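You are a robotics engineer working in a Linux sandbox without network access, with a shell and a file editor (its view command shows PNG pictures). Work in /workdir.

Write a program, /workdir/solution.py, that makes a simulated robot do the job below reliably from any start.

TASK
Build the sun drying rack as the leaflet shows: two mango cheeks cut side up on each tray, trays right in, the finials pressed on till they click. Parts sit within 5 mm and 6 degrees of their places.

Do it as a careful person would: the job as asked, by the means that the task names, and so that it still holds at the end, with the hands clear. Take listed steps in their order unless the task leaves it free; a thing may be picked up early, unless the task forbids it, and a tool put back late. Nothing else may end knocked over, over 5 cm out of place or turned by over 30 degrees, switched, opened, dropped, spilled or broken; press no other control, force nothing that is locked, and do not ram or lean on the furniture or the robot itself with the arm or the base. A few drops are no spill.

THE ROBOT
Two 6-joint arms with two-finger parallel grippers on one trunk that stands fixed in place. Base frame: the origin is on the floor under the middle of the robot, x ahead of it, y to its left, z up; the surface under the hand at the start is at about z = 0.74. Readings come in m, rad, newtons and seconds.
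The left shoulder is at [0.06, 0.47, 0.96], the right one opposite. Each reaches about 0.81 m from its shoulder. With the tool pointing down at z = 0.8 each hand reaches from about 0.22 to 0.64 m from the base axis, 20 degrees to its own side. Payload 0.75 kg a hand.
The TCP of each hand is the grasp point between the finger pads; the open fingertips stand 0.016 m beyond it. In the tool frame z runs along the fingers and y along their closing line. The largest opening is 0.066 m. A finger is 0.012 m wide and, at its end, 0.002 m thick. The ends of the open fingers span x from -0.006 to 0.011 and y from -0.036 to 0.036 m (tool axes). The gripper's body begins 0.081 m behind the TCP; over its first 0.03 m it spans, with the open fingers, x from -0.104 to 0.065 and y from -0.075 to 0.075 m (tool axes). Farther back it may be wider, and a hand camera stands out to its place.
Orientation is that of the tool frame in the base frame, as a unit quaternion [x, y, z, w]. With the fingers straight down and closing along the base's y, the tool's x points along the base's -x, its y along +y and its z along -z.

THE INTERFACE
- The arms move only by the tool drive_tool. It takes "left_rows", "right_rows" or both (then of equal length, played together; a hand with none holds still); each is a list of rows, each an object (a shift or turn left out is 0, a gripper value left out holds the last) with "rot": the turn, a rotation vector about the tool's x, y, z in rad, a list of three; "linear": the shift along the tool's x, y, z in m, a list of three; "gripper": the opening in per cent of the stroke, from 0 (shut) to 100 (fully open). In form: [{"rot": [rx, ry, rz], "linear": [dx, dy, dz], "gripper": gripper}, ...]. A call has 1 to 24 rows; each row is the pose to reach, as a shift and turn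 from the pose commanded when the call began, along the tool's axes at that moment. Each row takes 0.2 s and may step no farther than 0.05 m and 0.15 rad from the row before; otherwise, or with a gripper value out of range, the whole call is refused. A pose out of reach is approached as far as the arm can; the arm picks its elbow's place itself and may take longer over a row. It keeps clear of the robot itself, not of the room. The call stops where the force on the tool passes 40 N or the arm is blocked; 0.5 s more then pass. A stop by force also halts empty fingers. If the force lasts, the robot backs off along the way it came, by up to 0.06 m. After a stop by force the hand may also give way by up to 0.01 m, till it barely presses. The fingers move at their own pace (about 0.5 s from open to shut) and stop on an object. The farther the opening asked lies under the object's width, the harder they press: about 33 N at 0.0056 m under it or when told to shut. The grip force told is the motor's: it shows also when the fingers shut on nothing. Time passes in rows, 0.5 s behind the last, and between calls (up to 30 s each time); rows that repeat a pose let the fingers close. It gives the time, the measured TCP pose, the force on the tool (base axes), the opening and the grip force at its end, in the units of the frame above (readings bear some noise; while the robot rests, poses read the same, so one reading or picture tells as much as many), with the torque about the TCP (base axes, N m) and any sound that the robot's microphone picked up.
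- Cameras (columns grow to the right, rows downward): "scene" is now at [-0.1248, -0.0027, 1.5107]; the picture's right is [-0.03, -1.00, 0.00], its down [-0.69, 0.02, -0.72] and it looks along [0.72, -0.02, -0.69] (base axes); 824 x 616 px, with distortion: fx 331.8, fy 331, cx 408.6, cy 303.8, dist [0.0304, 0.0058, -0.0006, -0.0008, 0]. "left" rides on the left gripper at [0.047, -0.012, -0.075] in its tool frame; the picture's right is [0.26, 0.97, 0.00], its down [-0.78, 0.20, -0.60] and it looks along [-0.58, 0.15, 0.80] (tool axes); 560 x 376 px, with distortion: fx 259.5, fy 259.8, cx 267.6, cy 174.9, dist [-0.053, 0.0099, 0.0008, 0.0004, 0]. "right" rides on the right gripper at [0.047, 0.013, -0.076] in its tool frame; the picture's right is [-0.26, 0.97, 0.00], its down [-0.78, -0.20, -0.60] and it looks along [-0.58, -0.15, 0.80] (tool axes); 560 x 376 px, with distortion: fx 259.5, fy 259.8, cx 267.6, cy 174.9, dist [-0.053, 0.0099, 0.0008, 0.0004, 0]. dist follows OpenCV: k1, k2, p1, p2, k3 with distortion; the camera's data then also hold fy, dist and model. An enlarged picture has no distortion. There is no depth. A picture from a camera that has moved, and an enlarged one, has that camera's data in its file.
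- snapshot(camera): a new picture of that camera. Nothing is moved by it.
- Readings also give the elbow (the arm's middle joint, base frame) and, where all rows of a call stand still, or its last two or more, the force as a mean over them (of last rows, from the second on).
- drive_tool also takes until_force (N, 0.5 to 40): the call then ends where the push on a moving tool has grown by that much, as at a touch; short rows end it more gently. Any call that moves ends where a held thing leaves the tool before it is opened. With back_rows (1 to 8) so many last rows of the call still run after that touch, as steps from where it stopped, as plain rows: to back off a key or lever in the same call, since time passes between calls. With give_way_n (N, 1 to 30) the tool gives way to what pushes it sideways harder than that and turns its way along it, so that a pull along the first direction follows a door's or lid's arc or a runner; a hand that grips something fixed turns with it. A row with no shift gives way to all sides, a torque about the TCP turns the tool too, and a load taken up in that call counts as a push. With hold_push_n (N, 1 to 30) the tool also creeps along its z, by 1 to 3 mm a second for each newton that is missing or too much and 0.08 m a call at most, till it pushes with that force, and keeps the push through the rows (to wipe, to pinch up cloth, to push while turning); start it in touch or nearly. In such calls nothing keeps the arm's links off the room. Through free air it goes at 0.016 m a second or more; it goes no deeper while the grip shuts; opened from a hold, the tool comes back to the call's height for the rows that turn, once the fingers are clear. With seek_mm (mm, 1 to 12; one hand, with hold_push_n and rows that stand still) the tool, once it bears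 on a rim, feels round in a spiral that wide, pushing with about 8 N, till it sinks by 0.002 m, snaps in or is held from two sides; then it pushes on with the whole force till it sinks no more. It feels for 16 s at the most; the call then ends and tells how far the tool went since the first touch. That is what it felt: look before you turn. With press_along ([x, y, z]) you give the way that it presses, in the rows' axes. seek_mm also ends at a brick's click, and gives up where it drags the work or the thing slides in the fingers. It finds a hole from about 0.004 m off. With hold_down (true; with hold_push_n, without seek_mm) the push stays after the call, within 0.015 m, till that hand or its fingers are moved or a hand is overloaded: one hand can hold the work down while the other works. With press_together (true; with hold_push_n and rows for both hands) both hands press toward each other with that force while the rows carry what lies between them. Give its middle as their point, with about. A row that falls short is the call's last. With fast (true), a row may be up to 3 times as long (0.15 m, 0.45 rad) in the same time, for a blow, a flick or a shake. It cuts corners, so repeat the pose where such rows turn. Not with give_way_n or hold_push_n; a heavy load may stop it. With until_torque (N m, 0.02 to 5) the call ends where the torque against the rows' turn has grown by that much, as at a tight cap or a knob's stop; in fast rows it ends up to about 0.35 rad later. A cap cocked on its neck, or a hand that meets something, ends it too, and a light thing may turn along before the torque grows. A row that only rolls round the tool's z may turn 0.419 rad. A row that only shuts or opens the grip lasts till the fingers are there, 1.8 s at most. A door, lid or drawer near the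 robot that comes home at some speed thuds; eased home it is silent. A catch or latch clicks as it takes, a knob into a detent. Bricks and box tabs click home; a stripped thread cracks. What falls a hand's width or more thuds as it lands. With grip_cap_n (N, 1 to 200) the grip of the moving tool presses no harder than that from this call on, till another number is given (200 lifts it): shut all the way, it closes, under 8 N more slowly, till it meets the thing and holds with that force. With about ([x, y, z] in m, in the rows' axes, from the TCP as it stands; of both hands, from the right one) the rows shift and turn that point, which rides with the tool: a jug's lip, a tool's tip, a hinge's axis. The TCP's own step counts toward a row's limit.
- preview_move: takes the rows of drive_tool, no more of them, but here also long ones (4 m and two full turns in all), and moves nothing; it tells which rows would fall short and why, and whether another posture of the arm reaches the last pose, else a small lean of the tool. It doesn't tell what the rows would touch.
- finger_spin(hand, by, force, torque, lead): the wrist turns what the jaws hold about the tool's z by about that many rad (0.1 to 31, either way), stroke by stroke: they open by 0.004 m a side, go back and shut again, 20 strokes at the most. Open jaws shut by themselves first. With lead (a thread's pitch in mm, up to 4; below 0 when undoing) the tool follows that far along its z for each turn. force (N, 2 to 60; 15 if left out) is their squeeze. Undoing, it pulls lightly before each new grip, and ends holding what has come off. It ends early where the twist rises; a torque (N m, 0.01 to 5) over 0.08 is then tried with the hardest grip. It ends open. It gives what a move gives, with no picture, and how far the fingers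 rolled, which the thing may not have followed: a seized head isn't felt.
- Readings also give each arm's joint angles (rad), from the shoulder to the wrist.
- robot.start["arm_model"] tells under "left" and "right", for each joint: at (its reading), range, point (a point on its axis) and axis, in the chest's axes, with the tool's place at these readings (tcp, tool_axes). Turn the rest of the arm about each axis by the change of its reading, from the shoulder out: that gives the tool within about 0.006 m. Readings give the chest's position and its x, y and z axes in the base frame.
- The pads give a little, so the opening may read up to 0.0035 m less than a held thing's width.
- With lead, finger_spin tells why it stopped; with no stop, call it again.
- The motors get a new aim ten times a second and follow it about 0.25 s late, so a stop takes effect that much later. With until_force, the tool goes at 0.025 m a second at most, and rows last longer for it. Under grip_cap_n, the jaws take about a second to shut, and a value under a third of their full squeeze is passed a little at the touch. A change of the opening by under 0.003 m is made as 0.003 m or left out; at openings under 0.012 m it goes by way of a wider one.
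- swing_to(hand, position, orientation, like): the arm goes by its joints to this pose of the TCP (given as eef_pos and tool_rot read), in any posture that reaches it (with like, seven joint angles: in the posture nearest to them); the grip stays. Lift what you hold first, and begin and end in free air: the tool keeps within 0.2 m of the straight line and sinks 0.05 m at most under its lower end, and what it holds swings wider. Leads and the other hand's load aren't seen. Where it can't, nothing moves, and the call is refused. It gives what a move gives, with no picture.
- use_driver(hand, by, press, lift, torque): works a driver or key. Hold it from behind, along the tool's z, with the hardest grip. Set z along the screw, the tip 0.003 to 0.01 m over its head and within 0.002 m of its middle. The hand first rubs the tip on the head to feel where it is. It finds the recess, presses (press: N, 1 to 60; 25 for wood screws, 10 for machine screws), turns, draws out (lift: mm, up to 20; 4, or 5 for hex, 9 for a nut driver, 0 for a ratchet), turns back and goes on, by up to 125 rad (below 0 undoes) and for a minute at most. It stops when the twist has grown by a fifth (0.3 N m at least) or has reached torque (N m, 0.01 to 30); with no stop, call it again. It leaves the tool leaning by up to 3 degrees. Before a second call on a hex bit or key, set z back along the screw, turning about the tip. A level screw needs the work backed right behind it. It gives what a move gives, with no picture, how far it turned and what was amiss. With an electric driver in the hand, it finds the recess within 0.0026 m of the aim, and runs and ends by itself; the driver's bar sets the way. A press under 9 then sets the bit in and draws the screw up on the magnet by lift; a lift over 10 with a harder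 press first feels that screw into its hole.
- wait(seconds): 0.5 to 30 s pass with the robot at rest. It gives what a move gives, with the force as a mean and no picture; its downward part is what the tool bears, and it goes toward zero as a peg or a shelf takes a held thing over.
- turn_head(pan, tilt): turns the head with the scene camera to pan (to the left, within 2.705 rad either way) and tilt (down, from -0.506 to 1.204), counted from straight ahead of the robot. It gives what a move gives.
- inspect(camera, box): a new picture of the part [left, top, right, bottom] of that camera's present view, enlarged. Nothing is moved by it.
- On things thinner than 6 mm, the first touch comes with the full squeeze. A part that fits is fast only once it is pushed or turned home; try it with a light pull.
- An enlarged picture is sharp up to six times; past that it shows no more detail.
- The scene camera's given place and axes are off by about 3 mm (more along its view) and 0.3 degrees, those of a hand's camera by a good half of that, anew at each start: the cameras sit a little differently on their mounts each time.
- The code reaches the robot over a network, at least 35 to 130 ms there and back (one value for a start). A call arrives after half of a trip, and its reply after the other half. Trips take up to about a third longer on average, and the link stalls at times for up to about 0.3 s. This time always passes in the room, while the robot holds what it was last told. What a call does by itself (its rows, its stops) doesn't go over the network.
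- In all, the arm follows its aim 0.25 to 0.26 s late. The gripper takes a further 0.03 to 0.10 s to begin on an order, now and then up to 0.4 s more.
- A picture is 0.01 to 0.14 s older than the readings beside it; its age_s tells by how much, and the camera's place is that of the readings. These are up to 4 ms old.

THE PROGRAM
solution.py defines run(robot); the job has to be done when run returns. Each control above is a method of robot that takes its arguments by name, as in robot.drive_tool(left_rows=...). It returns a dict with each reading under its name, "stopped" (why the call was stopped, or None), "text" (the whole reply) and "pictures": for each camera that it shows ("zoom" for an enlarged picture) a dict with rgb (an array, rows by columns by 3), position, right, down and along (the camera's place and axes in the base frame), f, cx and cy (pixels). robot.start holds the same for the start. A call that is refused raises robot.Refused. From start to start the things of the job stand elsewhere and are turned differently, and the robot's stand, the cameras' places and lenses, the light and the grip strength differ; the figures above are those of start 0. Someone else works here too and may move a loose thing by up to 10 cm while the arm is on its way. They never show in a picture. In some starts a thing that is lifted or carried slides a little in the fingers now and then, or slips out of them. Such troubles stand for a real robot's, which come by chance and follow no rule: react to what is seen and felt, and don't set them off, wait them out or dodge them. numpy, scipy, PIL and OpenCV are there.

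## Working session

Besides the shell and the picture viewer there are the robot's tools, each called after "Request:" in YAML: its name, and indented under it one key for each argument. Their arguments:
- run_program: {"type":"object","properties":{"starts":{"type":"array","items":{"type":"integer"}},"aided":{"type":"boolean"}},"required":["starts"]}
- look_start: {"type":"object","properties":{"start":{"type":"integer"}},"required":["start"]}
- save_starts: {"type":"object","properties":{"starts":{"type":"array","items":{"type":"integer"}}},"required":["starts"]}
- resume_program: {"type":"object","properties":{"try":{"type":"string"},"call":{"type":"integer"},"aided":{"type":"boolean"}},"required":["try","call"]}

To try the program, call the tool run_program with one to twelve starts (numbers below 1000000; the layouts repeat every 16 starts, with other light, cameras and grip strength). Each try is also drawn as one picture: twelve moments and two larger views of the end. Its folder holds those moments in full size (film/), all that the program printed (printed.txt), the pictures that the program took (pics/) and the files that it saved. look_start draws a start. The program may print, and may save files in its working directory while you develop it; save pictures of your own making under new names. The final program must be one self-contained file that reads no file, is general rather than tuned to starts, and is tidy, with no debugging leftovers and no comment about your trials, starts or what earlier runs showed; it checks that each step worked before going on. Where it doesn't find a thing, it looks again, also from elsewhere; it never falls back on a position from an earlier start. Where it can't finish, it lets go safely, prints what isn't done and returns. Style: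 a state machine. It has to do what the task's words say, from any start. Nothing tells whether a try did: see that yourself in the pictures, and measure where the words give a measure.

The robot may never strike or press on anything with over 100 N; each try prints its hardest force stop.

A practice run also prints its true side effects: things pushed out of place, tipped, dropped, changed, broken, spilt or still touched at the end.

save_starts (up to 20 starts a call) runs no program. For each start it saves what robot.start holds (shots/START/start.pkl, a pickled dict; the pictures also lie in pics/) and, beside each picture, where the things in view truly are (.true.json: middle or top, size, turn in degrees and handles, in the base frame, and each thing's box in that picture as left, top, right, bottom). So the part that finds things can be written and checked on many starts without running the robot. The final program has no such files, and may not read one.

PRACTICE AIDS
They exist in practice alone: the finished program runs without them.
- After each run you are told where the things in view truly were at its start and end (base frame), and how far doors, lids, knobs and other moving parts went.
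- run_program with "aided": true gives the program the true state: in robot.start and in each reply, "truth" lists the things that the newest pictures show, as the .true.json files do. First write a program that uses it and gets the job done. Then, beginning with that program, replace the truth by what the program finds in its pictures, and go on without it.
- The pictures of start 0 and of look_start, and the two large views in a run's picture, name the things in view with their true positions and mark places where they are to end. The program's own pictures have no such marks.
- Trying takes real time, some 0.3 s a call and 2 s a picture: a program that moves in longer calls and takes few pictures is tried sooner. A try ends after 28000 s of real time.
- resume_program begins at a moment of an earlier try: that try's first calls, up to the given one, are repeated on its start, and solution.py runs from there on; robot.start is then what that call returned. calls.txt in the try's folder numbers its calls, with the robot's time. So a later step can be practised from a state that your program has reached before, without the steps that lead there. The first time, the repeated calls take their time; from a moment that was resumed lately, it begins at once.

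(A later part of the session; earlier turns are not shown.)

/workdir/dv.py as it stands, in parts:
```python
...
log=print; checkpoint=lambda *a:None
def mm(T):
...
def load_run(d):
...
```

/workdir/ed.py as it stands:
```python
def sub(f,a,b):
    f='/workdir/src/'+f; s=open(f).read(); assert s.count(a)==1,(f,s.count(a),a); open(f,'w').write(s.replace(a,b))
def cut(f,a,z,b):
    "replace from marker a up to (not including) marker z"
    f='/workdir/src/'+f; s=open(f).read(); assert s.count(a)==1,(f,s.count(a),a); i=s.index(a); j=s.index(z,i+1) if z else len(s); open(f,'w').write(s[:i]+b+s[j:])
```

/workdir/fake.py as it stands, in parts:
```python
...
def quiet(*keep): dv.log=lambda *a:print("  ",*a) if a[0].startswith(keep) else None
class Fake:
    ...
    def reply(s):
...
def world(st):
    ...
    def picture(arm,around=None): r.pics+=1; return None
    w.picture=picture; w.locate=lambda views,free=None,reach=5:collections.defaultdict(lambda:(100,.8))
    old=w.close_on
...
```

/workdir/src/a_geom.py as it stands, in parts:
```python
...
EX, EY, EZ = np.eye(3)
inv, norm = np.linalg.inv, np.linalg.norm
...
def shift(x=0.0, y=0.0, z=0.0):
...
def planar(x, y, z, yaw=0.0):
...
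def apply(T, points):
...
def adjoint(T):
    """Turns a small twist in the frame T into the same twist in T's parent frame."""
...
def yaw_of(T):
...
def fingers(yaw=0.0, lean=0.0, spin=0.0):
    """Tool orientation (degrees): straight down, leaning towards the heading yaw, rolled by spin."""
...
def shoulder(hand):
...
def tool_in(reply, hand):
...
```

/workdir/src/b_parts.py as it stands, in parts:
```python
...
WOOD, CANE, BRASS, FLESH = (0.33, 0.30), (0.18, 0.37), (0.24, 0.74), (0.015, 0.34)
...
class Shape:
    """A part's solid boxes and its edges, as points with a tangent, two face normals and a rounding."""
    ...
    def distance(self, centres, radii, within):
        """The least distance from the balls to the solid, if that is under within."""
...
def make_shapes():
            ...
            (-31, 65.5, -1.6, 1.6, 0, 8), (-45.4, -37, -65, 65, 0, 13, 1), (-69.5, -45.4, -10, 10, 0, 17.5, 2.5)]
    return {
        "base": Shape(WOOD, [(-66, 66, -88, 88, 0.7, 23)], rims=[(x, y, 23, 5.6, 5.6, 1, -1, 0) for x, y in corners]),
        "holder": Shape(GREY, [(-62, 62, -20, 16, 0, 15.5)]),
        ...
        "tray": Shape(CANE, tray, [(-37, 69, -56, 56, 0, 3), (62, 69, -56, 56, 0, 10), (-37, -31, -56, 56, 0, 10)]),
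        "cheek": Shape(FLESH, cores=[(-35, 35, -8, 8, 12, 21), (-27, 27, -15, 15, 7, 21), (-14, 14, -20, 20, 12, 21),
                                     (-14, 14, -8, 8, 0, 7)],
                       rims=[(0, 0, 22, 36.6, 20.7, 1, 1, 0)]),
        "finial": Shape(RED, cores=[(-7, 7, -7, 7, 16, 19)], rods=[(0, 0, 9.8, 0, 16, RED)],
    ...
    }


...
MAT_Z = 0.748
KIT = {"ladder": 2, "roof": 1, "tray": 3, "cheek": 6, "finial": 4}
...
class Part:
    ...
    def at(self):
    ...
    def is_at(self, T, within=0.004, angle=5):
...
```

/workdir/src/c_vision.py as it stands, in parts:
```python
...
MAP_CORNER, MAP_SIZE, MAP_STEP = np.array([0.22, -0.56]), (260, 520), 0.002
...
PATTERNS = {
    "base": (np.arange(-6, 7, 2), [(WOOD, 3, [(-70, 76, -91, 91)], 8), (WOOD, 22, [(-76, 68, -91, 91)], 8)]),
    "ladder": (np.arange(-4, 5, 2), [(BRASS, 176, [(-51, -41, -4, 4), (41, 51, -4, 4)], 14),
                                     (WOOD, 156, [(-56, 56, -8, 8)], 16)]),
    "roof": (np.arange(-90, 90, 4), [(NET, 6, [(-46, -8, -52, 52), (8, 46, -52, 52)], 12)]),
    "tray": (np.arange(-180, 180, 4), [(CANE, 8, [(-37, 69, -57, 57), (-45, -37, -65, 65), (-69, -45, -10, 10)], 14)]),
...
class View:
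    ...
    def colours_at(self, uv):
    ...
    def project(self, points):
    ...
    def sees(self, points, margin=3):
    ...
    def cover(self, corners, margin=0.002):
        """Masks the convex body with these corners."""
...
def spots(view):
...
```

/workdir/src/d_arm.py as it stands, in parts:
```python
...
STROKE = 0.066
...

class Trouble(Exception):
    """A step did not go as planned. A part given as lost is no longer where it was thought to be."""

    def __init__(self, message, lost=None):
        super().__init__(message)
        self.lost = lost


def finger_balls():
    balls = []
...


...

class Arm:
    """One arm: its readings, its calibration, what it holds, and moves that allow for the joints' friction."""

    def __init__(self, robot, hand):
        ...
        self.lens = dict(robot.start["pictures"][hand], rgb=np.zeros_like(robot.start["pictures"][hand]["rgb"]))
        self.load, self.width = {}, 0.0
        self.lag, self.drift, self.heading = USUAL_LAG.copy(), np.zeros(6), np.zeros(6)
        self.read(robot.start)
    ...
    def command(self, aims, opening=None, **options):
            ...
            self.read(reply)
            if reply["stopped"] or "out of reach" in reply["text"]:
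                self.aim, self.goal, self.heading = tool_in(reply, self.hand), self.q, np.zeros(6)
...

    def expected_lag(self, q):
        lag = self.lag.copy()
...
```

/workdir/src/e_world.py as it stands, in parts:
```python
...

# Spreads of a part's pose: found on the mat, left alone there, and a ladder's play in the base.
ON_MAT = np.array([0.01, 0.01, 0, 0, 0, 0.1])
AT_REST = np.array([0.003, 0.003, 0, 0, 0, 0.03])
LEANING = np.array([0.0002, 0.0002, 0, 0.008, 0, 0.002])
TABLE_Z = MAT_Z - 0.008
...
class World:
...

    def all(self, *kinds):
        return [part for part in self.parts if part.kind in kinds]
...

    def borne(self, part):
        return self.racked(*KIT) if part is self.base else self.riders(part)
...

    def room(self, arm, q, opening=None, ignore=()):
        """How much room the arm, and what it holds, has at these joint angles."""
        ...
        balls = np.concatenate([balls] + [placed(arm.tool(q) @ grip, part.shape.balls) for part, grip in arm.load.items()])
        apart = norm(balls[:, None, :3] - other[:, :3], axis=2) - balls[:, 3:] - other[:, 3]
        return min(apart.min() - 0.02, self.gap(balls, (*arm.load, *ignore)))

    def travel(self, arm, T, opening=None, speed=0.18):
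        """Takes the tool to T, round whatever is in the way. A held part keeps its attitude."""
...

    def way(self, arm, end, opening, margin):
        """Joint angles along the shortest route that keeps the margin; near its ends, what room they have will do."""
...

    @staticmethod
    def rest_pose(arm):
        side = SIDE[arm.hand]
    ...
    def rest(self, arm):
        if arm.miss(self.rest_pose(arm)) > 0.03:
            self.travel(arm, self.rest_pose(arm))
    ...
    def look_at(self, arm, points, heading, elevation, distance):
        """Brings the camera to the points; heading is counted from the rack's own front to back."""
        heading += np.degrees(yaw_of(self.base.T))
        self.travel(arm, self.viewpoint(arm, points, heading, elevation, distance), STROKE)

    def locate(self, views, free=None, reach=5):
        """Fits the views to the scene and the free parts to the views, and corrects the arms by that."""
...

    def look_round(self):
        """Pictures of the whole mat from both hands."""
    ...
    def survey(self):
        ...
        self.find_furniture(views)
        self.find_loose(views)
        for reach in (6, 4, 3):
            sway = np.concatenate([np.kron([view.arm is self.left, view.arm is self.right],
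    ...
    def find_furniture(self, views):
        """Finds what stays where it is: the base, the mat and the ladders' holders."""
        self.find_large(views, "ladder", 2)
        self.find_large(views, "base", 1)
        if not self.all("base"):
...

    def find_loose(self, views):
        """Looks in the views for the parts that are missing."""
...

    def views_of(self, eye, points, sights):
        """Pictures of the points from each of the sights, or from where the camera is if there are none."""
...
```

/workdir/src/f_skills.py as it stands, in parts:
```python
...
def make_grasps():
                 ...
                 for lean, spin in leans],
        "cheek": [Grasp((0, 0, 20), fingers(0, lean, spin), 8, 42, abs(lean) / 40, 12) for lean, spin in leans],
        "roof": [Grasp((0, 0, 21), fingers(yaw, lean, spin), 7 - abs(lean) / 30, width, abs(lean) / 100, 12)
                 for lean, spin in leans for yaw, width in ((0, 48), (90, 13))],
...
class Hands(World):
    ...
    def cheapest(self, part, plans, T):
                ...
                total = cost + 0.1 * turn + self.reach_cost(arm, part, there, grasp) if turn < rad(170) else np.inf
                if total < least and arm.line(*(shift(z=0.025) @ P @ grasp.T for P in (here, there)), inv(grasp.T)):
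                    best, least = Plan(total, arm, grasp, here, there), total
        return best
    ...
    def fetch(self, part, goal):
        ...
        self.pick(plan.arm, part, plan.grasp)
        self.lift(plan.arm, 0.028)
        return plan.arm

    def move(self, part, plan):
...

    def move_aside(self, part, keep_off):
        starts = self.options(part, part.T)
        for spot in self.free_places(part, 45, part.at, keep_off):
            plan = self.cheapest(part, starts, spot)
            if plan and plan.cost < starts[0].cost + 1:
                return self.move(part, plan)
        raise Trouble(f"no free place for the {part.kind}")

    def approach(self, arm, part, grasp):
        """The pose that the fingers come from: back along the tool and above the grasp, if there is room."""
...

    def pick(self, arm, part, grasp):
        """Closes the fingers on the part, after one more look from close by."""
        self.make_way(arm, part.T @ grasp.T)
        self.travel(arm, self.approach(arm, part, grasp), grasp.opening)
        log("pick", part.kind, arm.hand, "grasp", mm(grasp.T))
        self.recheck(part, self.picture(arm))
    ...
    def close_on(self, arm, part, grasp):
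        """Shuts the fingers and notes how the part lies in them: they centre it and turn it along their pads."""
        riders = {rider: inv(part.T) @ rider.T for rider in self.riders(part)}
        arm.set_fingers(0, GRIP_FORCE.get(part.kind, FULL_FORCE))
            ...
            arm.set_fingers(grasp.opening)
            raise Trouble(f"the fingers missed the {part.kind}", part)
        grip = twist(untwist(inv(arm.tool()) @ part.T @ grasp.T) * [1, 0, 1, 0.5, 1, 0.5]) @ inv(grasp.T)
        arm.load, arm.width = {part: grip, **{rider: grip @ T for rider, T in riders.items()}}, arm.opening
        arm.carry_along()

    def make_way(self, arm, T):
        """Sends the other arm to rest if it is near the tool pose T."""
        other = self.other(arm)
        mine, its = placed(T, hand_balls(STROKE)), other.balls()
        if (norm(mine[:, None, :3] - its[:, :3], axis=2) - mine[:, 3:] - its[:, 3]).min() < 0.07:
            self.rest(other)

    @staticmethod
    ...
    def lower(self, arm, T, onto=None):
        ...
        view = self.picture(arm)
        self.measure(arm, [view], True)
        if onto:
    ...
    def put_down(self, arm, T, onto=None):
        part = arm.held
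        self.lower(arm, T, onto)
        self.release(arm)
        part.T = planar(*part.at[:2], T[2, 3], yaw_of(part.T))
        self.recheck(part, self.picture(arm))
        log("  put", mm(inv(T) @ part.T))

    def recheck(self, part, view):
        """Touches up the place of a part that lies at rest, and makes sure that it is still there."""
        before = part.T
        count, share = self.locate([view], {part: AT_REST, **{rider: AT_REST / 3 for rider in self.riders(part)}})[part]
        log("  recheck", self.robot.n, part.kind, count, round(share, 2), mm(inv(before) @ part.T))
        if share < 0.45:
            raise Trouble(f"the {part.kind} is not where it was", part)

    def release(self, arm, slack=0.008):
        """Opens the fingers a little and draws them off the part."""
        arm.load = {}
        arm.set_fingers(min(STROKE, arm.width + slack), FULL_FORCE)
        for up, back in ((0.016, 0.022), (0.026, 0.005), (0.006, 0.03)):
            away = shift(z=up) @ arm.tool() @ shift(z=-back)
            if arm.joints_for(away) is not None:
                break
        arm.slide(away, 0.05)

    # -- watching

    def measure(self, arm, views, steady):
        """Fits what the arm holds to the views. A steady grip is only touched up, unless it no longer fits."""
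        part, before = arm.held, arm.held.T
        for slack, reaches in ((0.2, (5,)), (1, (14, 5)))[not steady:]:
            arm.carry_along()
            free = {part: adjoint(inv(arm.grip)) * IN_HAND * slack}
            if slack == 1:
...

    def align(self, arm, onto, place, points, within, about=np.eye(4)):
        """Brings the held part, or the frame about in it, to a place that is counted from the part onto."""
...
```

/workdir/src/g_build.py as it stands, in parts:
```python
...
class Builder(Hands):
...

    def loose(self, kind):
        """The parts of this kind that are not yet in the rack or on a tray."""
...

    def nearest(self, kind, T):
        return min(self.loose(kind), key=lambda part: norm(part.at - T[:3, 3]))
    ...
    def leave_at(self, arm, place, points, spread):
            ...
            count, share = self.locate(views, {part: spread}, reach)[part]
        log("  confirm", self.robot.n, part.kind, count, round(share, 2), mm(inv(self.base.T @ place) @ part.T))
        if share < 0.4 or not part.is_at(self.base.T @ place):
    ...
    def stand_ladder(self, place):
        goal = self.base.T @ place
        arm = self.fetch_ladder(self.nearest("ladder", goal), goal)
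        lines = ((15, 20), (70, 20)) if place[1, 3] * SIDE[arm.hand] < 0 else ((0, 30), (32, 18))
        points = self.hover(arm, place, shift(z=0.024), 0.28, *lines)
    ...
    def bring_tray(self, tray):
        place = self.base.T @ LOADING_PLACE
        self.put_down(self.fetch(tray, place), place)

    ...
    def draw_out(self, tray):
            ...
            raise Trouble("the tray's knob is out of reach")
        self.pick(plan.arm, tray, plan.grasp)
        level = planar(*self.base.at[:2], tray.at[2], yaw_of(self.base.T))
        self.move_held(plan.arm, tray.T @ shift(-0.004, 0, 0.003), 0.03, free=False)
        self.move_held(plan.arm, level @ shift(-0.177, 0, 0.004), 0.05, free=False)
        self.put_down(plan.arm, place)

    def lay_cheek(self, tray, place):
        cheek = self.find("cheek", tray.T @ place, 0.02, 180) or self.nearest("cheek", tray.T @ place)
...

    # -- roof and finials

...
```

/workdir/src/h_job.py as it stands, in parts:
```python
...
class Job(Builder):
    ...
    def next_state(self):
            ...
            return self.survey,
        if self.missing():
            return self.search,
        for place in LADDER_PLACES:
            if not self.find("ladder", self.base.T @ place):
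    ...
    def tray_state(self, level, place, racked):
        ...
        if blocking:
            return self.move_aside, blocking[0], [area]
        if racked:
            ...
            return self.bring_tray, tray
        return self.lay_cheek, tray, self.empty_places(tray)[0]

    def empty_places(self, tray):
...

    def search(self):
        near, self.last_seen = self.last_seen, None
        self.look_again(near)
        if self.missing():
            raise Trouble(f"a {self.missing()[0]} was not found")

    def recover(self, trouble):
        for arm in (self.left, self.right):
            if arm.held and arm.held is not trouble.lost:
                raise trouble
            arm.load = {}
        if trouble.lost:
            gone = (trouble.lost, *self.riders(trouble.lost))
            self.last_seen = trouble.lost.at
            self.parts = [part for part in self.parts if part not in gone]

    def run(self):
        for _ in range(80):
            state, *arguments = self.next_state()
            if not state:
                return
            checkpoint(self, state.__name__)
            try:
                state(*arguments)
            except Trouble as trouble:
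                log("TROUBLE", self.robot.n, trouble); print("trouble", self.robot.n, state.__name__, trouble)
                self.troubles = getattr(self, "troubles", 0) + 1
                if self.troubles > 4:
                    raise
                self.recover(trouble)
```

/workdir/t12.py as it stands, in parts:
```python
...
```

```bash
cd /workdir && python3 - <<'E'
from ed import *
sub('b_parts.py','(0, 0, 22, 36.6, 20.7, 1, 1, 0)','(0, 0, 22, 35.8, 20.15, 1, 1, 0)')
# --- arm
cut('d_arm.py','class Trouble','def finger_balls','''class Trouble(Exception):
    """A step did not go as planned. The parts given as lost are no longer where they were thought to be."""

    def __init__(self, message, *lost):
        super().__init__(message)
        self.lost = lost


''')
cut('d_arm.py','            if reply["stopped"] or','    def expected_lag','''            stopped = reply["stopped"] or ("out of reach" if "out of reach" in reply["text"] else "")
            if stopped:
                self.aim, self.goal, self.heading = tool_in(reply, self.hand), self.q, np.zeros(6)
            if self.held and ("left the tool" in stopped or self.opening < self.width - 0.008):
                fallen, self.load = list(self.load), {}
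                raise Trouble(f"the {fallen[0].kind} slipped out of the fingers", *fallen)
            if stopped:
                raise Trouble(f"the {self.hand} arm was stopped: {stopped}")

''')
sub('d_arm.py','''        self.load, self.width = {}, 0.0
''','''        self.load, self.width, self.origin = {}, 0.0, None
''')
# --- world
sub('e_world.py','''ON_MAT = np.array([0.01, 0.01, 0, 0, 0, 0.1])
''','''ON_MAT = np.array([0.01, 0.01, 0, 0, 0, 0.1])
FALLEN = np.array([0.01, 0.01, 0.003, 0.05, 0.05, 0.1])
''')
sub('e_world.py',"found on the mat, left alone there,","found on the mat, after a fall, left alone,")
cut('e_world.py','    def locate(self','    def look_round','''    def locate(self, views, free=None):
        """Fits the views to the scene and the free parts to the views, and corrects the arms by that.

        Where the first of the free parts fits badly, a wider search is tried. Returns how much of its outline shows,
        and the share of that which was found."""
        free, bodies, results = free or {}, self.parts + views, []
        start, leaning = [body.T for body in bodies], {ladder: LEANING for ladder in self.racked("ladder")}
        for slack, reaches, handicap in ((1, (5,), 0), (4, (18, 5), 0.06)):
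            for body, T in zip(bodies, start):
                body.T = T
            for reach in reaches:
                shares = fit(views, self.parts, {**leaning, **{part: slack * s for part, s in free.items()}},
                             reach=reach, borne=self.borne)
            count, share = shares[next(iter(free))] if free else (0, 1)
            results.append((share - handicap, count, share, [body.T for body in bodies]))
            if share > 0.85 or count < 15:
                break
        _, count, share, poses = max(results, key=lambda result: result[0])
        log("   fits", [(r[1], round(r[2], 2)) for r in results]) if len(results) > 1 else None
        for body, T in zip(bodies, poses):
            body.T = T
        for view in views:
            arm = view.arm
            arm.learn(view)
            arm.calibrate()
            if view.q is arm.q:
                arm.bias = view.T @ inv(arm.camera_by(arm.errors, arm.q))
        return count, share

''')
sub('e_world.py','''        self.find_loose(views)
        for reach''','''        self.find_loose(views, ON_MAT)
        for reach''')
sub('e_world.py','''self.find_large(views, "ladder", 2)''','''self.find_large(views, "ladder", 2, ON_MAT)''')
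sub('e_world.py','''self.find_large(views, "base", 1)''','''self.find_large(views, "base", 1, ON_MAT)''')
cut('e_world.py','    def find_loose(self','    def views_of','''    def find_loose(self, views, spread):
        """Looks in the views for the parts that are missing."""
        for kind in self.missing():
            if kind in PATTERNS:
                self.find_large(views, kind, KIT[kind], spread)
        for view in views:
            for kind, place, yaw in spots(view) if self.missing() else ():
                sight = (place - view.T[:3, 3]) / norm(place - view.T[:3, 3])
                known = any(norm(np.cross(apply(part.T, part.shape.middle) - place, sight)) < 0.018 for part in self.all(kind))
                if kind in self.missing() and not known:
                    self.confirm(views, [Part(kind, planar(*place[:2], MAT_Z + up, yaw)) for up in self.floors(place)], spread)

    def floors(self, place):
        """The heights over the mat at which a small part may lie at this place."""
        return [0.004 for tray in self.all("tray") if norm(apply(tray.T, 0.0165 * EX) - place) < 0.07] or [0]

    def find_large(self, views, kind, count, spread):
        for T in search(views, kind, count + 2):
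            if len(self.all(kind)) < count and all(norm(part.at[:2] - T[:2, 3]) > 0.03 for part in self.all(kind)):
                turns = (0, np.pi) if kind == "ladder" else (0,)
                self.confirm(views, [Part(kind, T @ planar(0, 0, 0, turn)) for turn in turns], spread)

    def confirm(self, views, guesses, spread):
        """Fits each guess to the pictures and keeps the best one if its edges are really there."""
        scores = []
        for part in guesses:
            near = sorted(views, key=lambda view: -view.sees(apply(part.T, part.shape.points)).mean())[:6]
            for reach in (14, 6):
                count, share = fit(near, self.parts + [part], {part: spread}, (0.0002, 0.0005), reach, [part])[part]
            scores.append(share * (count > 25))
        log("  guess", part.kind, mm(part.T), count, np.round(scores, 2))
        if max(scores) > 0.4:
            self.parts.append(guesses[int(np.argmax(scores))])

    def look_again(self, near):
        """Looks for missing parts round a point, or over the whole mat if there is none."""
        if near is None:
            views = self.look_round()
        else:
            views = []
            for arm in (self.left, self.right):
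                self.rest(self.other(arm))
                with suppress(Trouble):
                    views += self.views_from_home(arm, np.r_[near[:2], MAT_Z] + 0.09 * RING, (-20, 20))
        for view in views:
            self.locate([view])
        self.find_loose(views, FALLEN)

    def views_from_home(self, eye, points, turns=(0,)):
        """Pictures of points on the mat, taken from the side of the arm's shoulder."""
        heading = np.degrees(np.arctan2(*(points.mean(0) - shoulder(eye.hand))[1::-1]))
        return self.views_of(eye, points, [(heading + turn, 50, 0.32) for turn in turns])

''')
# --- skills
cut('f_skills.py','    def recheck(self','    def release','''    def recheck(self, part, view):
        """Touches up the place of a part that lies at rest, and makes sure that it is still there."""
        before, riders = part.T, self.riders(part)
        count, share = self.locate([view], {part: AT_REST, **{rider: AT_REST / 3 for rider in riders}})
        log("  recheck", self.robot.n, part.kind, count, round(share, 2), mm(inv(before) @ part.T))
        if share < 0.5 and count >= 12:
            raise Trouble(f"the {part.kind} is not where it was", part, *riders)

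    def check_bare(self, eye, part, T):
        """Makes sure that nothing has come to lie on the mat where the part is to stand at T."""
        cells = np.argwhere(footprint(np.zeros(MAP_SIZE, np.uint8), part.shape, T, MAP_CORNER))
        points = np.c_[MAP_CORNER + MAP_STEP * cells, np.full(len(cells), MAT_Z)]
        try:
            view = self.views_from_home(eye, corners(part, T))[0]
        except Trouble:
            return
        self.locate([view])
        for known in self.all("base", *KIT):
            view.cover(corners(known), 0.004)
        strange = points[view.sees(points) & (norm(view.colours_at(view.project(points))[:, 1:], axis=1) > 0.22)]
        log("  bare", self.robot.n, len(points), view.sees(points).sum(), len(strange))
        if len(strange) > 25:
            suspects = [other for other in self.loose(*KIT) if other is not part and norm(other.at - strange.mean(0)) < 0.17]
            raise Trouble("something has been moved", *suspects)

''')
cut('f_skills.py','    def measure(self','    def align','''    def measure(self, arm, views, free):
        """Fits what the arm holds to the views. With nothing else free, the grip is only touched up."""
        part, before = arm.held, arm.held.T
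        arm.carry_along()
        count, share = self.locate(views, {part: adjoint(inv(arm.grip)) * IN_HAND * (1 if free else 0.2), **free})
        arm.note_load(arm.load)
        log("  measure", self.robot.n, count, round(share, 2), "moved", mm(inv(before) @ part.T), *(("base", mm(inv(self.all("mat")[0].T) @ self.base.T)) if free else ()))
        if share < 0.35 and count > 20:
            raise Trouble(f"the {part.kind} is not seen in the fingers")

    def watch(self, arm, points, sights=()):
        """Measures how the held part lies, with its own hand's camera and the other one's; from new sights, the rack too."""
        views = self.views_of(self.other(arm), points, sights) + [self.picture(arm)]
        self.measure(arm, views, {part: AT_REST / 3 for part in (self.base, *self.riders(arm.held)) if sights})

''')
sub('f_skills.py','self.measure(arm, [view], True)','self.measure(arm, [view], {})')
sub('f_skills.py','''        self.lift(plan.arm, 0.028)
        self.put_down(plan.arm, plan.there)
''','''        self.lift(plan.arm, 0.028)
        self.set_on_mat(plan.arm, plan.there)
''')
sub('f_skills.py','''    def recheck(self''','''    def set_on_mat(self, arm, T):
        self.check_bare(self.other(arm), arm.held, T)
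        self.put_down(arm, T)

    def recheck(self''')
sub('f_skills.py','''        part = arm.held
        self.lower(arm, T, onto)
        self.release(arm)
        part.T = planar(*part.at[:2], T[2, 3], yaw_of(part.T))
''','''        part = arm.held
        self.lower(arm, T, onto)
        self.release(arm, planar(*part.at[:2], T[2, 3], yaw_of(part.T)))
''')
cut('f_skills.py','    def release(self','        for up, back in ((0.016, 0.022)','''    def release(self, arm, T, slack=0.008):
        """Leaves the held part at T: opens the fingers a little and draws them off."""
        settling = T @ inv(arm.held.T)
        for part in arm.load:
            part.T = settling @ part.T
        arm.load = {}
        arm.set_fingers(min(STROKE, arm.width + slack), FULL_FORCE)
''')
sub('f_skills.py','''        arm.carry_along()

    def make_way''','''        arm.origin = part.T
        arm.carry_along()

    def make_way''')
sub('f_skills.py','''raise Trouble(f"the fingers missed the {part.kind}", part)''','''raise Trouble(f"the fingers missed the {part.kind}", part, *riders)''')
sub('e_world.py','''    def borne(self''','''    def loose(self, *kinds):
        """The parts of these kinds that are not yet in the rack or on a tray."""
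        stowed = self.racked(*kinds) + [rider for tray in self.all("tray") for rider in self.riders(tray)]
        return [part for part in self.all(*kinds) if part not in stowed]

    def borne(self''')
# --- build
cut('g_build.py','    def loose(self','    def nearest','')
cut('g_build.py','        riders = {rider: inv(part.T)','        log("  confirm"','''        self.release(arm, self.base.T @ place, 0.012)
        count, share = self.locate([self.picture(self.other(arm), points), self.picture(arm)], {part: spread})
''')
sub('g_build.py','''        self.put_down(self.fetch(tray, place), place)''','''        self.set_on_mat(self.fetch(tray, place), place)''')
sub('g_build.py','''        self.pick(plan.arm, tray, plan.grasp)
        level = planar(*self.base.at[:2], tray.at[2], yaw_of(self.base.T))
        self.move_held(plan.arm, tray.T @ shift(-0.004, 0, 0.003), 0.03, free=False)
        self.move_held(plan.arm, level @ shift(-0.177, 0, 0.004), 0.05, free=False)
        self.put_down(plan.arm, place)
''','''        self.check_bare(self.other(plan.arm), tray, place)
        self.pick(plan.arm, tray, plan.grasp)
        plan.arm.origin = place
        self.move_held(plan.arm, tray.T @ shift(-0.004, 0, 0.003), 0.03, free=False)
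        self.withdraw(plan.arm)
        self.put_down(plan.arm, place)

    def withdraw(self, arm):
        """Takes the hand clear: with a tray that is between the ladders to the front, else upwards."""
        x, y, z = apply(inv(self.base.T), (arm.held or self.base).at)
        if arm.held in self.all("tray") and x > -0.135 and abs(y) < 0.02 and z > BASE_TOP:
            self.move_held(arm, self.base.T @ shift(-0.177, 0, z + 0.001), 0.05, free=False)
        else:
            arm.slide(shift(z=0.03) @ arm.tool(), free=False)
''')
sub('g_build.py','''        arm = self.fetch_ladder(self.nearest("ladder", goal), goal)
''','''        arm = self.holder() or self.fetch_ladder(self.nearest("ladder", goal), goal)
''')
sub('e_world.py','''    def all(self''','''    def holder(self):
        return next((arm for arm in (self.left, self.right) if arm.held), None)

    def all(self''')
cut('h_job.py','    def search(self',None,'''    def search(self):
        near, self.last_seen = self.last_seen, None
        self.look_again(near)
        if self.missing():
            raise Trouble(f"a {self.missing()[0]} was not found")

    def put_back(self, arm):
        self.put_down(arm, arm.origin)

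    def recover(self, trouble):
        """Forgets the parts that are lost and takes the hands clear of what they may touch."""
        if trouble.lost:
            self.last_seen = np.mean([part.at for part in trouble.lost], 0)
        for arm in (self.left, self.right):
            if arm.held or self.gap(arm.balls()) < 0.02:
                self.withdraw(arm)
        self.parts = [part for part in self.parts if part not in trouble.lost]

    def run(self):
        state = self.survey,
        for _ in range(120):
            if state[0] != self.recover:
                state = self.next_state()
            if not state[0]:
                return
            checkpoint(self, state[0].__name__)
            try:
                state[0](*state[1:])
                state = None,
            except Trouble as trouble:
                log("TROUBLE", self.robot.n, trouble); print("trouble", self.robot.n, state[0].__name__, trouble)
                self.troubles = getattr(self, "troubles", 0) + 1
                if self.troubles > 8:
                    raise
                if state[0] == self.recover:
                    trouble.lost += state[1].lost
                state = self.recover, trouble
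''')
sub('h_job.py','''        if self.missing():
            return self.search,
''','''        if self.holder() and self.holder().held.kind != "ladder":
            return self.put_back, self.holder()
        if self.missing():
            return self.search,
''')
E
python3 - <<'E'
s=open('/workdir/fake.py').read()
s=s.replace("w.locate=lambda views,free=None,reach=5:collections.defaultdict(lambda:(100,.8))","w.locate=lambda views,free=None:(100,.8); w.check_bare=lambda eye,part,T:bare(w,eye,part,T)")
s+='''def bare(w,eye,part,T):
    try: w.views_from_home(eye,corners(part,T))
    except Trouble as e: dv.log('bare',e)
'''
open('/workdir/fake.py','w').write(s)
E
python3 t12.py bare,TROU 12 5 6 13 2>&1 | tail -20
```

```text
   TROUBLE 331 no room to reach the finial
trouble 331 press_finial no room to reach the finial
   TROUBLE 331 no room to reach the finial
trouble 331 press_finial no room to reach the finial
   TROUBLE 331 no room to reach the finial
trouble 331 press_finial no room to reach the finial
   TROUBLE 331 no room to reach the finial
trouble 331 press_finial no room to reach the finial
   TROUBLE 331 no room to reach the finial
trouble 331 press_finial no room to reach the finial
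   TROUBLE 331 no room to reach the finial
trouble 331 press_finial no room to reach the finial
   TROUBLE 331 no room to reach the finial
trouble 331 press_finial no room to reach the finial
   TROUBLE 331 no room to reach the finial
trouble 331 press_finial no room to reach the finial
   TROUBLE 331 no room to reach the finial
trouble 331 press_finial no room to reach the finial
no room to reach the finial ['<module>', 'run', 'press_finial', 'fetch', 'pick', 'approach']
13 331 183 21.4
```

```bash
cd /workdir && python3 - <<'E'
from ed import *
cut('f_skills.py','    def approach(self','    def pick','''    def approach(self, arm, part, T, grasp):
        """The pose that the fingers come from to the part at T: back along the tool and above it. None if there is no room."""
        tool, ignore = T @ grasp.T, (part, *self.riders(part), *self.all("mat"))
        for up, back in ((0.016, 0.026), (0.03, 0.01), (0.006, 0.035), (0.035, 0), (0.024, 0)):
            near = shift(z=up) @ tool @ shift(z=-back)
            path = arm.line(near, tool)
            if path and min(self.gap(arm.balls(q, grasp.opening), ignore) for q in path) > -0.002:
                return near

''')
sub('f_skills.py','''        self.make_way(arm, part.T @ grasp.T)
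        self.travel(arm, self.approach(arm, part, grasp), grasp.opening)
''','''        near = self.approach(arm, part, part.T, grasp)
        if near is None:
            raise Trouble(f"no room to reach the {part.kind}")
        self.make_way(arm, part.T @ grasp.T)
        self.travel(arm, near, grasp.opening)
''')
sub('f_skills.py','''                if total < least and arm.line(*(shift(z=0.025) @ P @ grasp.T for P in (here, there)), inv(grasp.T)):
''','''                if (total < least and arm.line(*(shift(z=0.025) @ P @ grasp.T for P in (here, there)), inv(grasp.T))
                        and all(self.approach(arm, part, P, grasp) is not None for P in (here, there))):
''')
E
(python3 t12.py bare,TROU 12 5 6 13 0 1 2 3 2>&1 | grep -v "^trouble" | uniq -c > /tmp/a.txt &  python3 t12.py bare,TROU 4 7 8 9 10 11 14 15 2>&1 | grep -v "^trouble" | uniq -c > /tmp/b.txt; wait); cat /tmp/a.txt /tmp/b.txt
```

```text
      1 12 335 209 23.2
      1    bare the left hand finds no place to look from
      1 5 410 236 29.6
      1 6 332 209 20.8
      9    TROUBLE 331 no clear way for the right arm
      1 no clear way for the right arm ['<module>', 'run', 'press_finial', 'fetch', 'pick', 'travel']
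      1 13 331 183 30.7
      1 0 355 217 21.8
      1 1 336 209 23.1
      1 2 329 209 20.1
      1 3 367 221 23.2
      1 4 355 217 24.0
      1 7 332 209 20.9
      1 8 331 209 22.0
      1 9 330 209 21.5
      1 10 366 221 20.6
      1 11 347 213 21.9
      1 14 345 213 21.4
      1 15 358 217 21.8
```

```bash
cd /workdir && cat > t18.py <<'E'
exec(open('fake.py').read())
quiet('none')
w=world(13); old=World.travel
def travel(s,arm,T,opening=None,speed=.18):
    try: old(s,arm,T,opening,speed)
    except Trouble:
        print('start',mm(arm.tool()),arm.q,s.room(arm,arm.q,opening)); q=arm.joints_for(T); print('end',mm(T),q,s.room(arm,q,opening),opening,arm.opening)
        print([ (p.kind,p.at) for p in s.all('finial')],s.other(arm).tool()[:3,3],s.base.at)
        for d in ((0,0,.025),(-.02,0,0),(-.05,0,0),(-.02,0,.025),(-.05,0,.06)):
            q=arm.joints_for(shift(*d)@T); print(d,q is not None and (q,s.room(arm,q,opening)))
        for p in s.parts:
            b=arm.balls(arm.joints_for(T),opening); g=p.shape.distance(apply(inv(p.T),b[:,:3]),b[:,3],1)
            if g<.02: print(p.kind,p.at,g)
        raise SystemExit
World.travel=travel
w.run()
E
python3 t18.py
```

```text
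start [ 551.7 -135.8  986.6  -19.6  148.9    5.3] [ 0.662  0.527  1.142 -0.234  0.996  0.481] 0.022926327108805458
end [317.  153.2 802.9 -64.7 121.8  26.8] [ 1.233  0.925  1.163 -0.574  0.335  0.731] -0.016563578017557867 0.034 0.031
[('finial', array([0.331, 0.174, 0.748])), ('finial', array([0.371, 0.144, 0.748])), ('finial', array([0.311, 0.071, 0.748])), ('finial', array([ 0.566, -0.132,  0.93 ]))] [ 0.357 -0.082  0.959] [ 0.52  -0.067  0.748]
(0, 0, 0.025) (array([ 1.233,  0.878,  1.164, -0.51 ,  0.375,  0.662]), np.float64(-0.018256862078733577))
(-0.02, 0, 0) (array([ 1.268,  0.904,  1.207, -0.666,  0.335,  0.847]), np.float64(-0.0006143057450269523))
(-0.05, 0, 0) (array([ 1.323,  0.877,  1.261, -0.788,  0.345,  1.007]), np.float64(-0.012468194492743567))
(-0.02, 0, 0.025) (array([ 1.268,  0.856,  1.208, -0.591,  0.372,  0.768]), np.float64(-0.012436676166106529))
(-0.05, 0, 0.06) (array([ 1.323,  0.768,  1.251, -0.601,  0.437,  0.805]), np.float64(-0.011820556809755984))
```

```bash
cd /workdir && python3 - <<'E'
from ed import *
cut('f_skills.py','    def make_way(self','    @staticmethod\n    def move_held','''    def make_way(self, arm, T):
        """Sends the other arm to rest if it is near the arm with its tool at T."""
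        q = arm.joints_for(T)
        if q is not None and apart(arm.balls(q, STROKE), self.other(arm).balls()) < 0.07:
            self.rest(self.other(arm))

''')
sub('d_arm.py','''class Arm:''','''def apart(these, those):
    return (norm(these[:, None, :3] - those[:, :3], axis=2) - these[:, 3:] - those[:, 3]).min()


class Arm:''')
sub('e_world.py','''        apart = norm(balls[:, None, :3] - other[:, :3], axis=2) - balls[:, 3:] - other[:, 3]
        return min(apart.min() - 0.02, self.gap(balls, (*arm.load, *ignore)))''','''        return min(apart(balls, other) - 0.02, self.gap(balls, arm.load))''')
sub('e_world.py','def room(self, arm, q, opening=None, ignore=()):','def room(self, arm, q, opening=None):')
cut('e_world.py','    def travel(self','    def way(self','''    def travel(self, arm, T, opening=None, speed=0.18, has_way=True):
        """Takes the tool to T, round whatever is in the way; the other arm gives way if need be."""
        arm.bias = np.eye(4)
        if arm.joints_for(T) is None:
            raise Trouble(f"the {arm.hand} arm can't reach")
        opening, other = None if arm.held else opening, self.other(arm)
        widest = max(opening or 0, arm.opening)
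        path = self.way(arm, T, widest, 0.014)
        if not path and has_way and not other.held:
            self.travel(other, self.rest_pose(other), has_way=False)
            path = self.way(arm, T, widest, 0.014)
        path = path or self.way(arm, T, widest, 0.004)
        if not path:
            raise Trouble(f"no clear way for the {arm.hand} arm")
        arm.follow(arm.paced(path, speed), opening)

''')
sub('e_world.py','''        if arm.miss(self.rest_pose(arm)) > 0.03:''','''        if not arm.held and arm.miss(self.rest_pose(arm)) > 0.03:''')
sub('e_world.py','''        """Brings the camera to the points; heading is counted from the rack's own front to back."""
''','''        """Brings the camera to the points; heading is counted from the rack's own front to back."""
        if arm.held:
            raise Trouble(f"the {arm.hand} hand is not free to look")
''')
E
python3 t12.py bare,TROU 13 2>&1 | grep -v "^trouble" | uniq -c; cat src/x5.py; ls runs/016_start12/*.pkl | tail -5; ./mk.sh x5.py runs/016_start12/ck_0483_slide_in.pkl
```

```text
      1 13 380 225 24.5
def run(robot):
    w = restore(robot, *RESUME) if RESUME else Job(Tap(robot)); tap = w.robot
    if type(w) is not Job:
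        w.__class__ = Job; w.last_seen = None; w.fitted = set()
        for p in w.parts: p.symmetry = SYMMETRY.get(p.kind, 1)
    w.troubles = 0
    try:
        w.run()
    except Exception as e:
        print("ended by", repr(e)); log(traceback.format_exc())
    dump(tap)
runs/016_start12/ck_0432_lay_cheek.pkl
runs/016_start12/ck_0450_lay_cheek.pkl
runs/016_start12/ck_0467_lay_cheek.pkl
runs/016_start12/ck_0483_slide_in.pkl
runs/016_start12/log.pkl
```

Request:
resume_program:
  try: "runs/016_start12"
  call: 483

```text
start 12: the program ran to its end; ended at 742 s after 39 calls; force stops 0; side effects: none; picture: runs/017_start12/film.png
truly, at the start (base frame, m): ladder side middle [0.575, -0.157, 0.842], turned -90.0 degrees; ladder side middle [0.575, -0.222, 0.842], turned -90.0 degrees; cane tray middle [0.573, 0.168, 0.757], turned -90.0 degrees; mango cheek middle [0.419, -0.067, 0.759], turned -78.0 degrees; mango cheek middle [0.438, -0.16, 0.759], turned -63.0 degrees; cane tray middle [0.573, 0.333, 0.757], turned -90.0 degrees; mango cheek middle [0.372, -0.287, 0.759], turned 5.0 degrees; mango cheek middle [0.447, -0.287, 0.759], turned 0.0 degrees; cane tray middle [0.411, 0.333, 0.757], turned -90.0 degrees; mango cheek middle [0.372, -0.392, 0.759], turned 10.0 degrees; mango cheek middle [0.447, -0.392, 0.759], turned 5.0 degrees; net roof middle [0.575, -0.359, 0.763], turned -90.0 degrees; red finial middle [0.375, 0.208, 0.758], turned -90.0 degrees; red finial middle [0.455, 0.237, 0.758], turned -58.0 degrees; red finial middle [0.381, 0.083, 0.758], turned 162.0 degrees; red finial middle [0.462, 0.123, 0.758], turned 39.0 degrees
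truly, at the end (base frame, m): ladder side middle [0.571, 0.043, 0.85], turned -90.0 degrees; ladder side middle [0.571, -0.077, 0.85], turned 90.0 degrees; cane tray middle [0.553, -0.016, 0.795], turned -90.0 degrees; mango cheek middle [0.567, 0.012, 0.801], turned 90.0 degrees; mango cheek middle [0.569, -0.043, 0.801], turned -89.0 degrees; cane tray middle [0.404, -0.017, 0.757], turned -90.0 degrees; mango cheek middle [0.572, -0.042, 0.847], turned 91.0 degrees; mango cheek middle [0.567, 0.011, 0.847], turned -88.0 degrees; cane tray middle [0.554, -0.016, 0.841], turned -90.0 degrees; mango cheek middle [0.423, -0.04, 0.763], turned 75.0 degrees; mango cheek middle [0.428, 0.01, 0.763], turned 58.0 degrees; net roof middle [0.575, -0.359, 0.763], turned -90.0 degrees; red finial middle [0.375, 0.208, 0.758], turned -90.0 degrees; red finial middle [0.53, 0.188, 0.758], turned -57.0 degrees; red finial middle [0.381, 0.083, 0.758], turned 161.0 degrees; red finial middle [0.462, 0.123, 0.758], turned 39.0 degrees
trouble 492 slide_in the tray slipped out of the fingers
trouble 522 lay_cheek no way to bring the cheek to its place
trouble 522 lay_cheek no way to bring the cheek to its place
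trouble 522 lay_cheek no way to bring the cheek to its place
trouble 522 lay_cheek no way to bring the cheek to its place
trouble 522 lay_cheek no way to bring the cheek to its place
trouble 522 lay_cheek no way to bring the cheek to its place
trouble 522 lay_cheek no way to bring the cheek to its place
trouble 522 lay_cheek no way to bring the cheek to its place
ended by Trouble('no way to bring the cheek to its place')
```

```bash
cd /workdir; cut -c1-165 runs/017_start12/log.txt | head -130
```

```text
== checkpoint 483 slide_in t 656.5 644
pick tray right grasp [-62.3 0.0 21.3 | 0.0 145.0 0.0]
  recheck 487 tray 61 0.9 [0.2 0.5 0.0 | 0.0 0.0 -0.0]
  at grasp [0.7 0.4 -0.8 | -0.2 -0.2 -0.1]
  closed 0.0191 23.8 [0.2 0.4 -0.3 | -0.2 -0.2 -0.0]
   # 492 696.1 ['stopped in row 5 (right hand): the held thing left the tool; the commanded pose is now the measured one']
TROUBLE 492 the tray slipped out of the fingers
== checkpoint 492 recover t 696.1 660
== checkpoint 493 search t 697.7 661
  guess tray [386.6 -14.2 747.7 | -0.1 0.4 1.0] 473 [0.87]
  guess cheek [405.7 -36.8 751.0 | 0.1 0.6 -13.7] 142 [0.92]
  guess cheek [409.1 13.4 751.3 | 1.0 0.5 -31.2] 148 [0.93]
== checkpoint 503 bring_tray t 714.7 673
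pick tray right grasp [-59.3 0.0 21.7 | 0.0 160.0 0.0]
  recheck 505 tray 57 0.89 [-0.2 -0.2 0.0 | -0.0 -0.0 0.1]
  at grasp [0.7 -0.5 -0.2 | 0.1 0.1 -0.0]
  closed 0.0191 24.2 [0.3 -0.2 -0.3 | 0.0 0.0 -0.0]
  bare 512 4012 230 0
  measure 515 15 0.96 moved [0.3 -0.0 0.2 | -0.1 -0.4 0.0]
  lowered [0.3 -0.1 0.4 | -0.2 0.1 0.2] [-5.2, -10.0, 2.1]
  recheck 522 tray 61 0.91 [0.7 0.3 0.0 | -0.0 -0.0 0.0]
  put [1.0 0.2 0.0 | -0.0 -0.0 0.3]
== checkpoint 522 lay_cheek t 741.8 698
TROUBLE 522 no way to bring the cheek to its place
== checkpoint 522 recover t 741.8 699
== checkpoint 522 lay_cheek t 741.8 699
TROUBLE 522 no way to bring the cheek to its place
== checkpoint 522 recover t 741.8 699
== checkpoint 522 lay_cheek t 741.8 699
TROUBLE 522 no way to bring the cheek to its place
== checkpoint 522 recover t 741.8 699
== checkpoint 522 lay_cheek t 741.8 699
TROUBLE 522 no way to bring the cheek to its place
== checkpoint 522 recover t 741.8 699
== checkpoint 522 lay_cheek t 741.8 699
TROUBLE 522 no way to bring the cheek to its place
== checkpoint 522 recover t 741.8 699
== checkpoint 522 lay_cheek t 741.8 699
TROUBLE 522 no way to bring the cheek to its place
== checkpoint 522 recover t 741.8 700
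== checkpoint 522 lay_cheek t 741.8 700
TROUBLE 522 no way to bring the cheek to its place
== checkpoint 522 recover t 741.8 700
== checkpoint 522 lay_cheek t 741.8 700
TROUBLE 522 no way to bring the cheek to its place
Traceback (most recent call last):
  File "solution.py", line 1829, in run
    w.run()
    ~~~~~^^
  File "solution.py", line 1760, in run
    state[0](*state[1:])
    ~~~~~~~~^^^^^^^^^^^^
  File "solution.py", line 1639, in lay_cheek
    self.put_down(self.fetch(cheek, tray.T @ place), tray.T @ place, tray)
                  ~~~~~~~~~~^^^^^^^^^^^^^^^^^^^^^^^
  File "solution.py", line 1319, in fetch
    self.move(part, self.stopover(part, goal)[0])
                    ~~~~~~~~~~~~~^^^^^^^^^^^^
  File "solution.py", line 1310, in stopover
    raise Trouble(f"no way to bring the {part.kind} to its place")
<run_path>.Trouble: no way to bring the cheek to its place
```

```bash
cd /workdir && python3 - <<'E'
from ed import *
sub('b_parts.py','''        "cheek": Shape(FLESH, cores=[(-35, 35, -8, 8, 12, 21), (-27, 27, -15, 15, 7, 21), (-14, 14, -20, 20, 12, 21),
                                     (-14, 14, -8, 8, 0, 7)],
                       rims=[(0, 0, 22, 35.8, 20.15, 1, 1, 0)]),''','''        "cheek": Shape(FLESH, cores=[(-x, x, -y, y, z, 21) for x, y, z in cheek], rims=[(0, 0, 22, 35.8, 20.15, 1, 1, 0)]),''')
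sub('b_parts.py','''    return {
        "base"''','''    cheek = [(35, 7, 14), (31, 11.5, 14), (26, 15, 10), (20, 17.5, 12), (12, 20, 14), (14, 8, 0)]
    return {
        "base"''')
sub('f_skills.py','''        "cheek": [Grasp((0, 0, 20), fingers(0, lean, spin), 8, 42, abs(lean) / 40, 12) for lean, spin in leans],
''','''        "cheek": [Grasp((x, 0, 20), fingers(0, lean, spin), 8, width, abs(lean) / 40 + abs(x) / 10, 12)
                  for x, width in ((0, 42), (13, 41), (-13, 41), (22, 37), (-22, 37)) for lean, spin in leans
                  if not x or lean % 15 == 0],
''')
sub('f_skills.py','''    def move_aside(self, part, keep_off):
        starts = self.options(part, part.T)
        for spot in self.free_places(part, 45, part.at, keep_off):
            plan = self.cheapest(part, starts, spot)
            if plan and plan.cost < starts[0].cost + 1:
                return self.move(part, plan)
        raise Trouble(f"no free place for the {part.kind}")
''','''    def move_aside(self, parts, keep_off):
        """Sets one of the parts down on a free place."""
        for allowance in (1, np.inf):
            for part in parts:
                starts = self.options(part, part.T)
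                for spot in self.free_places(part, 45, part.at, keep_off)[:150] if starts else ():
                    plan = self.cheapest(part, starts, spot)
                    if plan and plan.cost < starts[0].cost + allowance:
                        return self.move(part, plan)
        raise Trouble(f"a {parts[0].kind} can't be moved out of the way")
''')
cut('g_build.py','    def lay_cheek(self','    # -- roof and finials','''    def lay_cheek(self, tray, place, cheek):
        self.put_down(self.fetch(cheek, tray.T @ place), tray.T @ place, tray)

''')
sub('h_job.py','return self.move_aside, blocking[0], [area]','return self.move_aside, blocking, [area]')
sub('h_job.py','''        return self.lay_cheek, tray, self.empty_places(tray)[0]
''','''        astray = [cheek for cheek in self.riders(tray) if not any(cheek.is_at(T) for T in tray.T @ CHEEK_PLACES)]
        empty = self.empty_places(tray)
        if len(astray) > 1 or astray and not empty:
            return self.move_aside, astray, [area]
        cheek = astray[0] if astray else self.nearest("cheek", tray.T @ empty[0])
        return self.lay_cheek, tray, min(empty, key=lambda place: norm(apply(tray.T, place[:3, 3]) - cheek.at)), cheek
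''')
E
python3 - <<'E'
from dv import *
V,C=load_run('017_start12')
for n,name,kw,r in C[5:10]:
    print(n,name,{k:(len(v) if 'rows' in k else v) for k,v in kw.items()},r['t'],np.array(r['right_eef_pos']),r['right_opening'],r['right_gripper_force'],[l for l in r['text'].split('\n') if 'sound' in l or 'mic' in l])
E
python3 t12.py bare,TROU 12 5 2>&1 | grep -v "^trouble" | uniq -c;  ./mk.sh x5.py runs/016_start12/ck_0483_slide_in.pkl
```

```text
489 drive_tool {'right_rows': 6} 691.6 [ 0.346 -0.021  0.77 ] 0.0344 0.0 []
490 drive_tool {'right_rows': 1, 'grip_cap_n': 200} 692.5 [ 0.346 -0.021  0.77 ] 0.0191 23.8 []
491 drive_tool {'right_rows': 5} 694.1 [ 0.347 -0.022  0.797] 0.0191 24.3 []
492 drive_tool {'right_rows': 9} 696.1 [ 0.333 -0.028  0.866] 0.0 17.3 []
493 drive_tool {'right_rows': 5} 697.7 [ 0.332 -0.027  0.897] 0.0 17.2 []
      1 12 335 209 22.6
      1    bare the left hand finds no place to look from
      1 5 409 236 29.2
```

Request:
resume_program:
  try: "runs/016_start12"
  call: 483

```text
start 12: the program ran to its end; ended at 1024 s after 269 calls; force stops 0; side effects: none; picture: runs/018_start12/film.png
truly, at the start (base frame, m): ladder side middle [0.575, -0.157, 0.842], turned -90.0 degrees; ladder side middle [0.575, -0.222, 0.842], turned -90.0 degrees; cane tray middle [0.573, 0.168, 0.757], turned -90.0 degrees; mango cheek middle [0.419, -0.067, 0.759], turned -78.0 degrees; mango cheek middle [0.438, -0.16, 0.759], turned -63.0 degrees; cane tray middle [0.573, 0.333, 0.757], turned -90.0 degrees; mango cheek middle [0.372, -0.287, 0.759], turned 5.0 degrees; mango cheek middle [0.447, -0.287, 0.759], turned 0.0 degrees; cane tray middle [0.411, 0.333, 0.757], turned -90.0 degrees; mango cheek middle [0.372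, -0.392, 0.759], turned 10.0 degrees; mango cheek middle [0.447, -0.392, 0.759], turned 5.0 degrees; net roof middle [0.575, -0.359, 0.763], turned -90.0 degrees; red finial middle [0.375, 0.208, 0.758], turned -90.0 degrees; red finial middle [0.455, 0.237, 0.758], turned -58.0 degrees; red finial middle [0.381, 0.083, 0.758], turned 162.0 degrees; red finial middle [0.462, 0.123, 0.758], turned 39.0 degrees
truly, at the end (base frame, m): ladder side middle [0.569, 0.043, 0.85], turned -90.0 degrees; ladder side middle [0.569, -0.077, 0.85], turned 90.0 degrees; cane tray middle [0.552, -0.016, 0.795], turned -90.0 degrees; mango cheek middle [0.565, 0.012, 0.801], turned 89.0 degrees; cane tray middle [0.551, -0.017, 0.887], turned -90.0 degrees; mango cheek middle [0.57, -0.044, 0.847], turned 91.0 degrees; mango cheek middle [0.565, 0.01, 0.847], turned -87.0 degrees; cane tray middle [0.552, -0.017, 0.841], turned -90.0 degrees; mango cheek middle [0.568, -0.044, 0.893], turned 89.0 degrees; mango cheek middle [0.569, 0.01, 0.893], turned 90.0 degrees; net roof middle [0.569, -0.017, 0.937], turned -90.0 degrees; red finial middle [0.375, 0.208, 0.758], turned -90.0 degrees; red finial middle [0.381, 0.083, 0.758], turned 162.0 degrees; red finial middle [0.462, 0.123, 0.758], turned 39.0 degrees; rack work board middle [0.49, -0.017, 0.752], turned -90.0 degrees; rack plinth middle [0.57, -0.017, 0.76], turned -90.0 degrees
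trouble 492 slide_in the tray slipped out of the fingers
trouble 632 lay_roof the roof slipped out of the fingers
trouble 752 lay_roof the roof is not in its place
trouble 752 recover the right arm can't reach
trouble 752 recover the right arm can't reach
trouble 752 recover the right arm can't reach
trouble 752 recover the right arm can't reach
trouble 752 recover the right arm can't reach
trouble 752 recover the right arm can't reach
ended by Trouble("the right arm can't reach")
```

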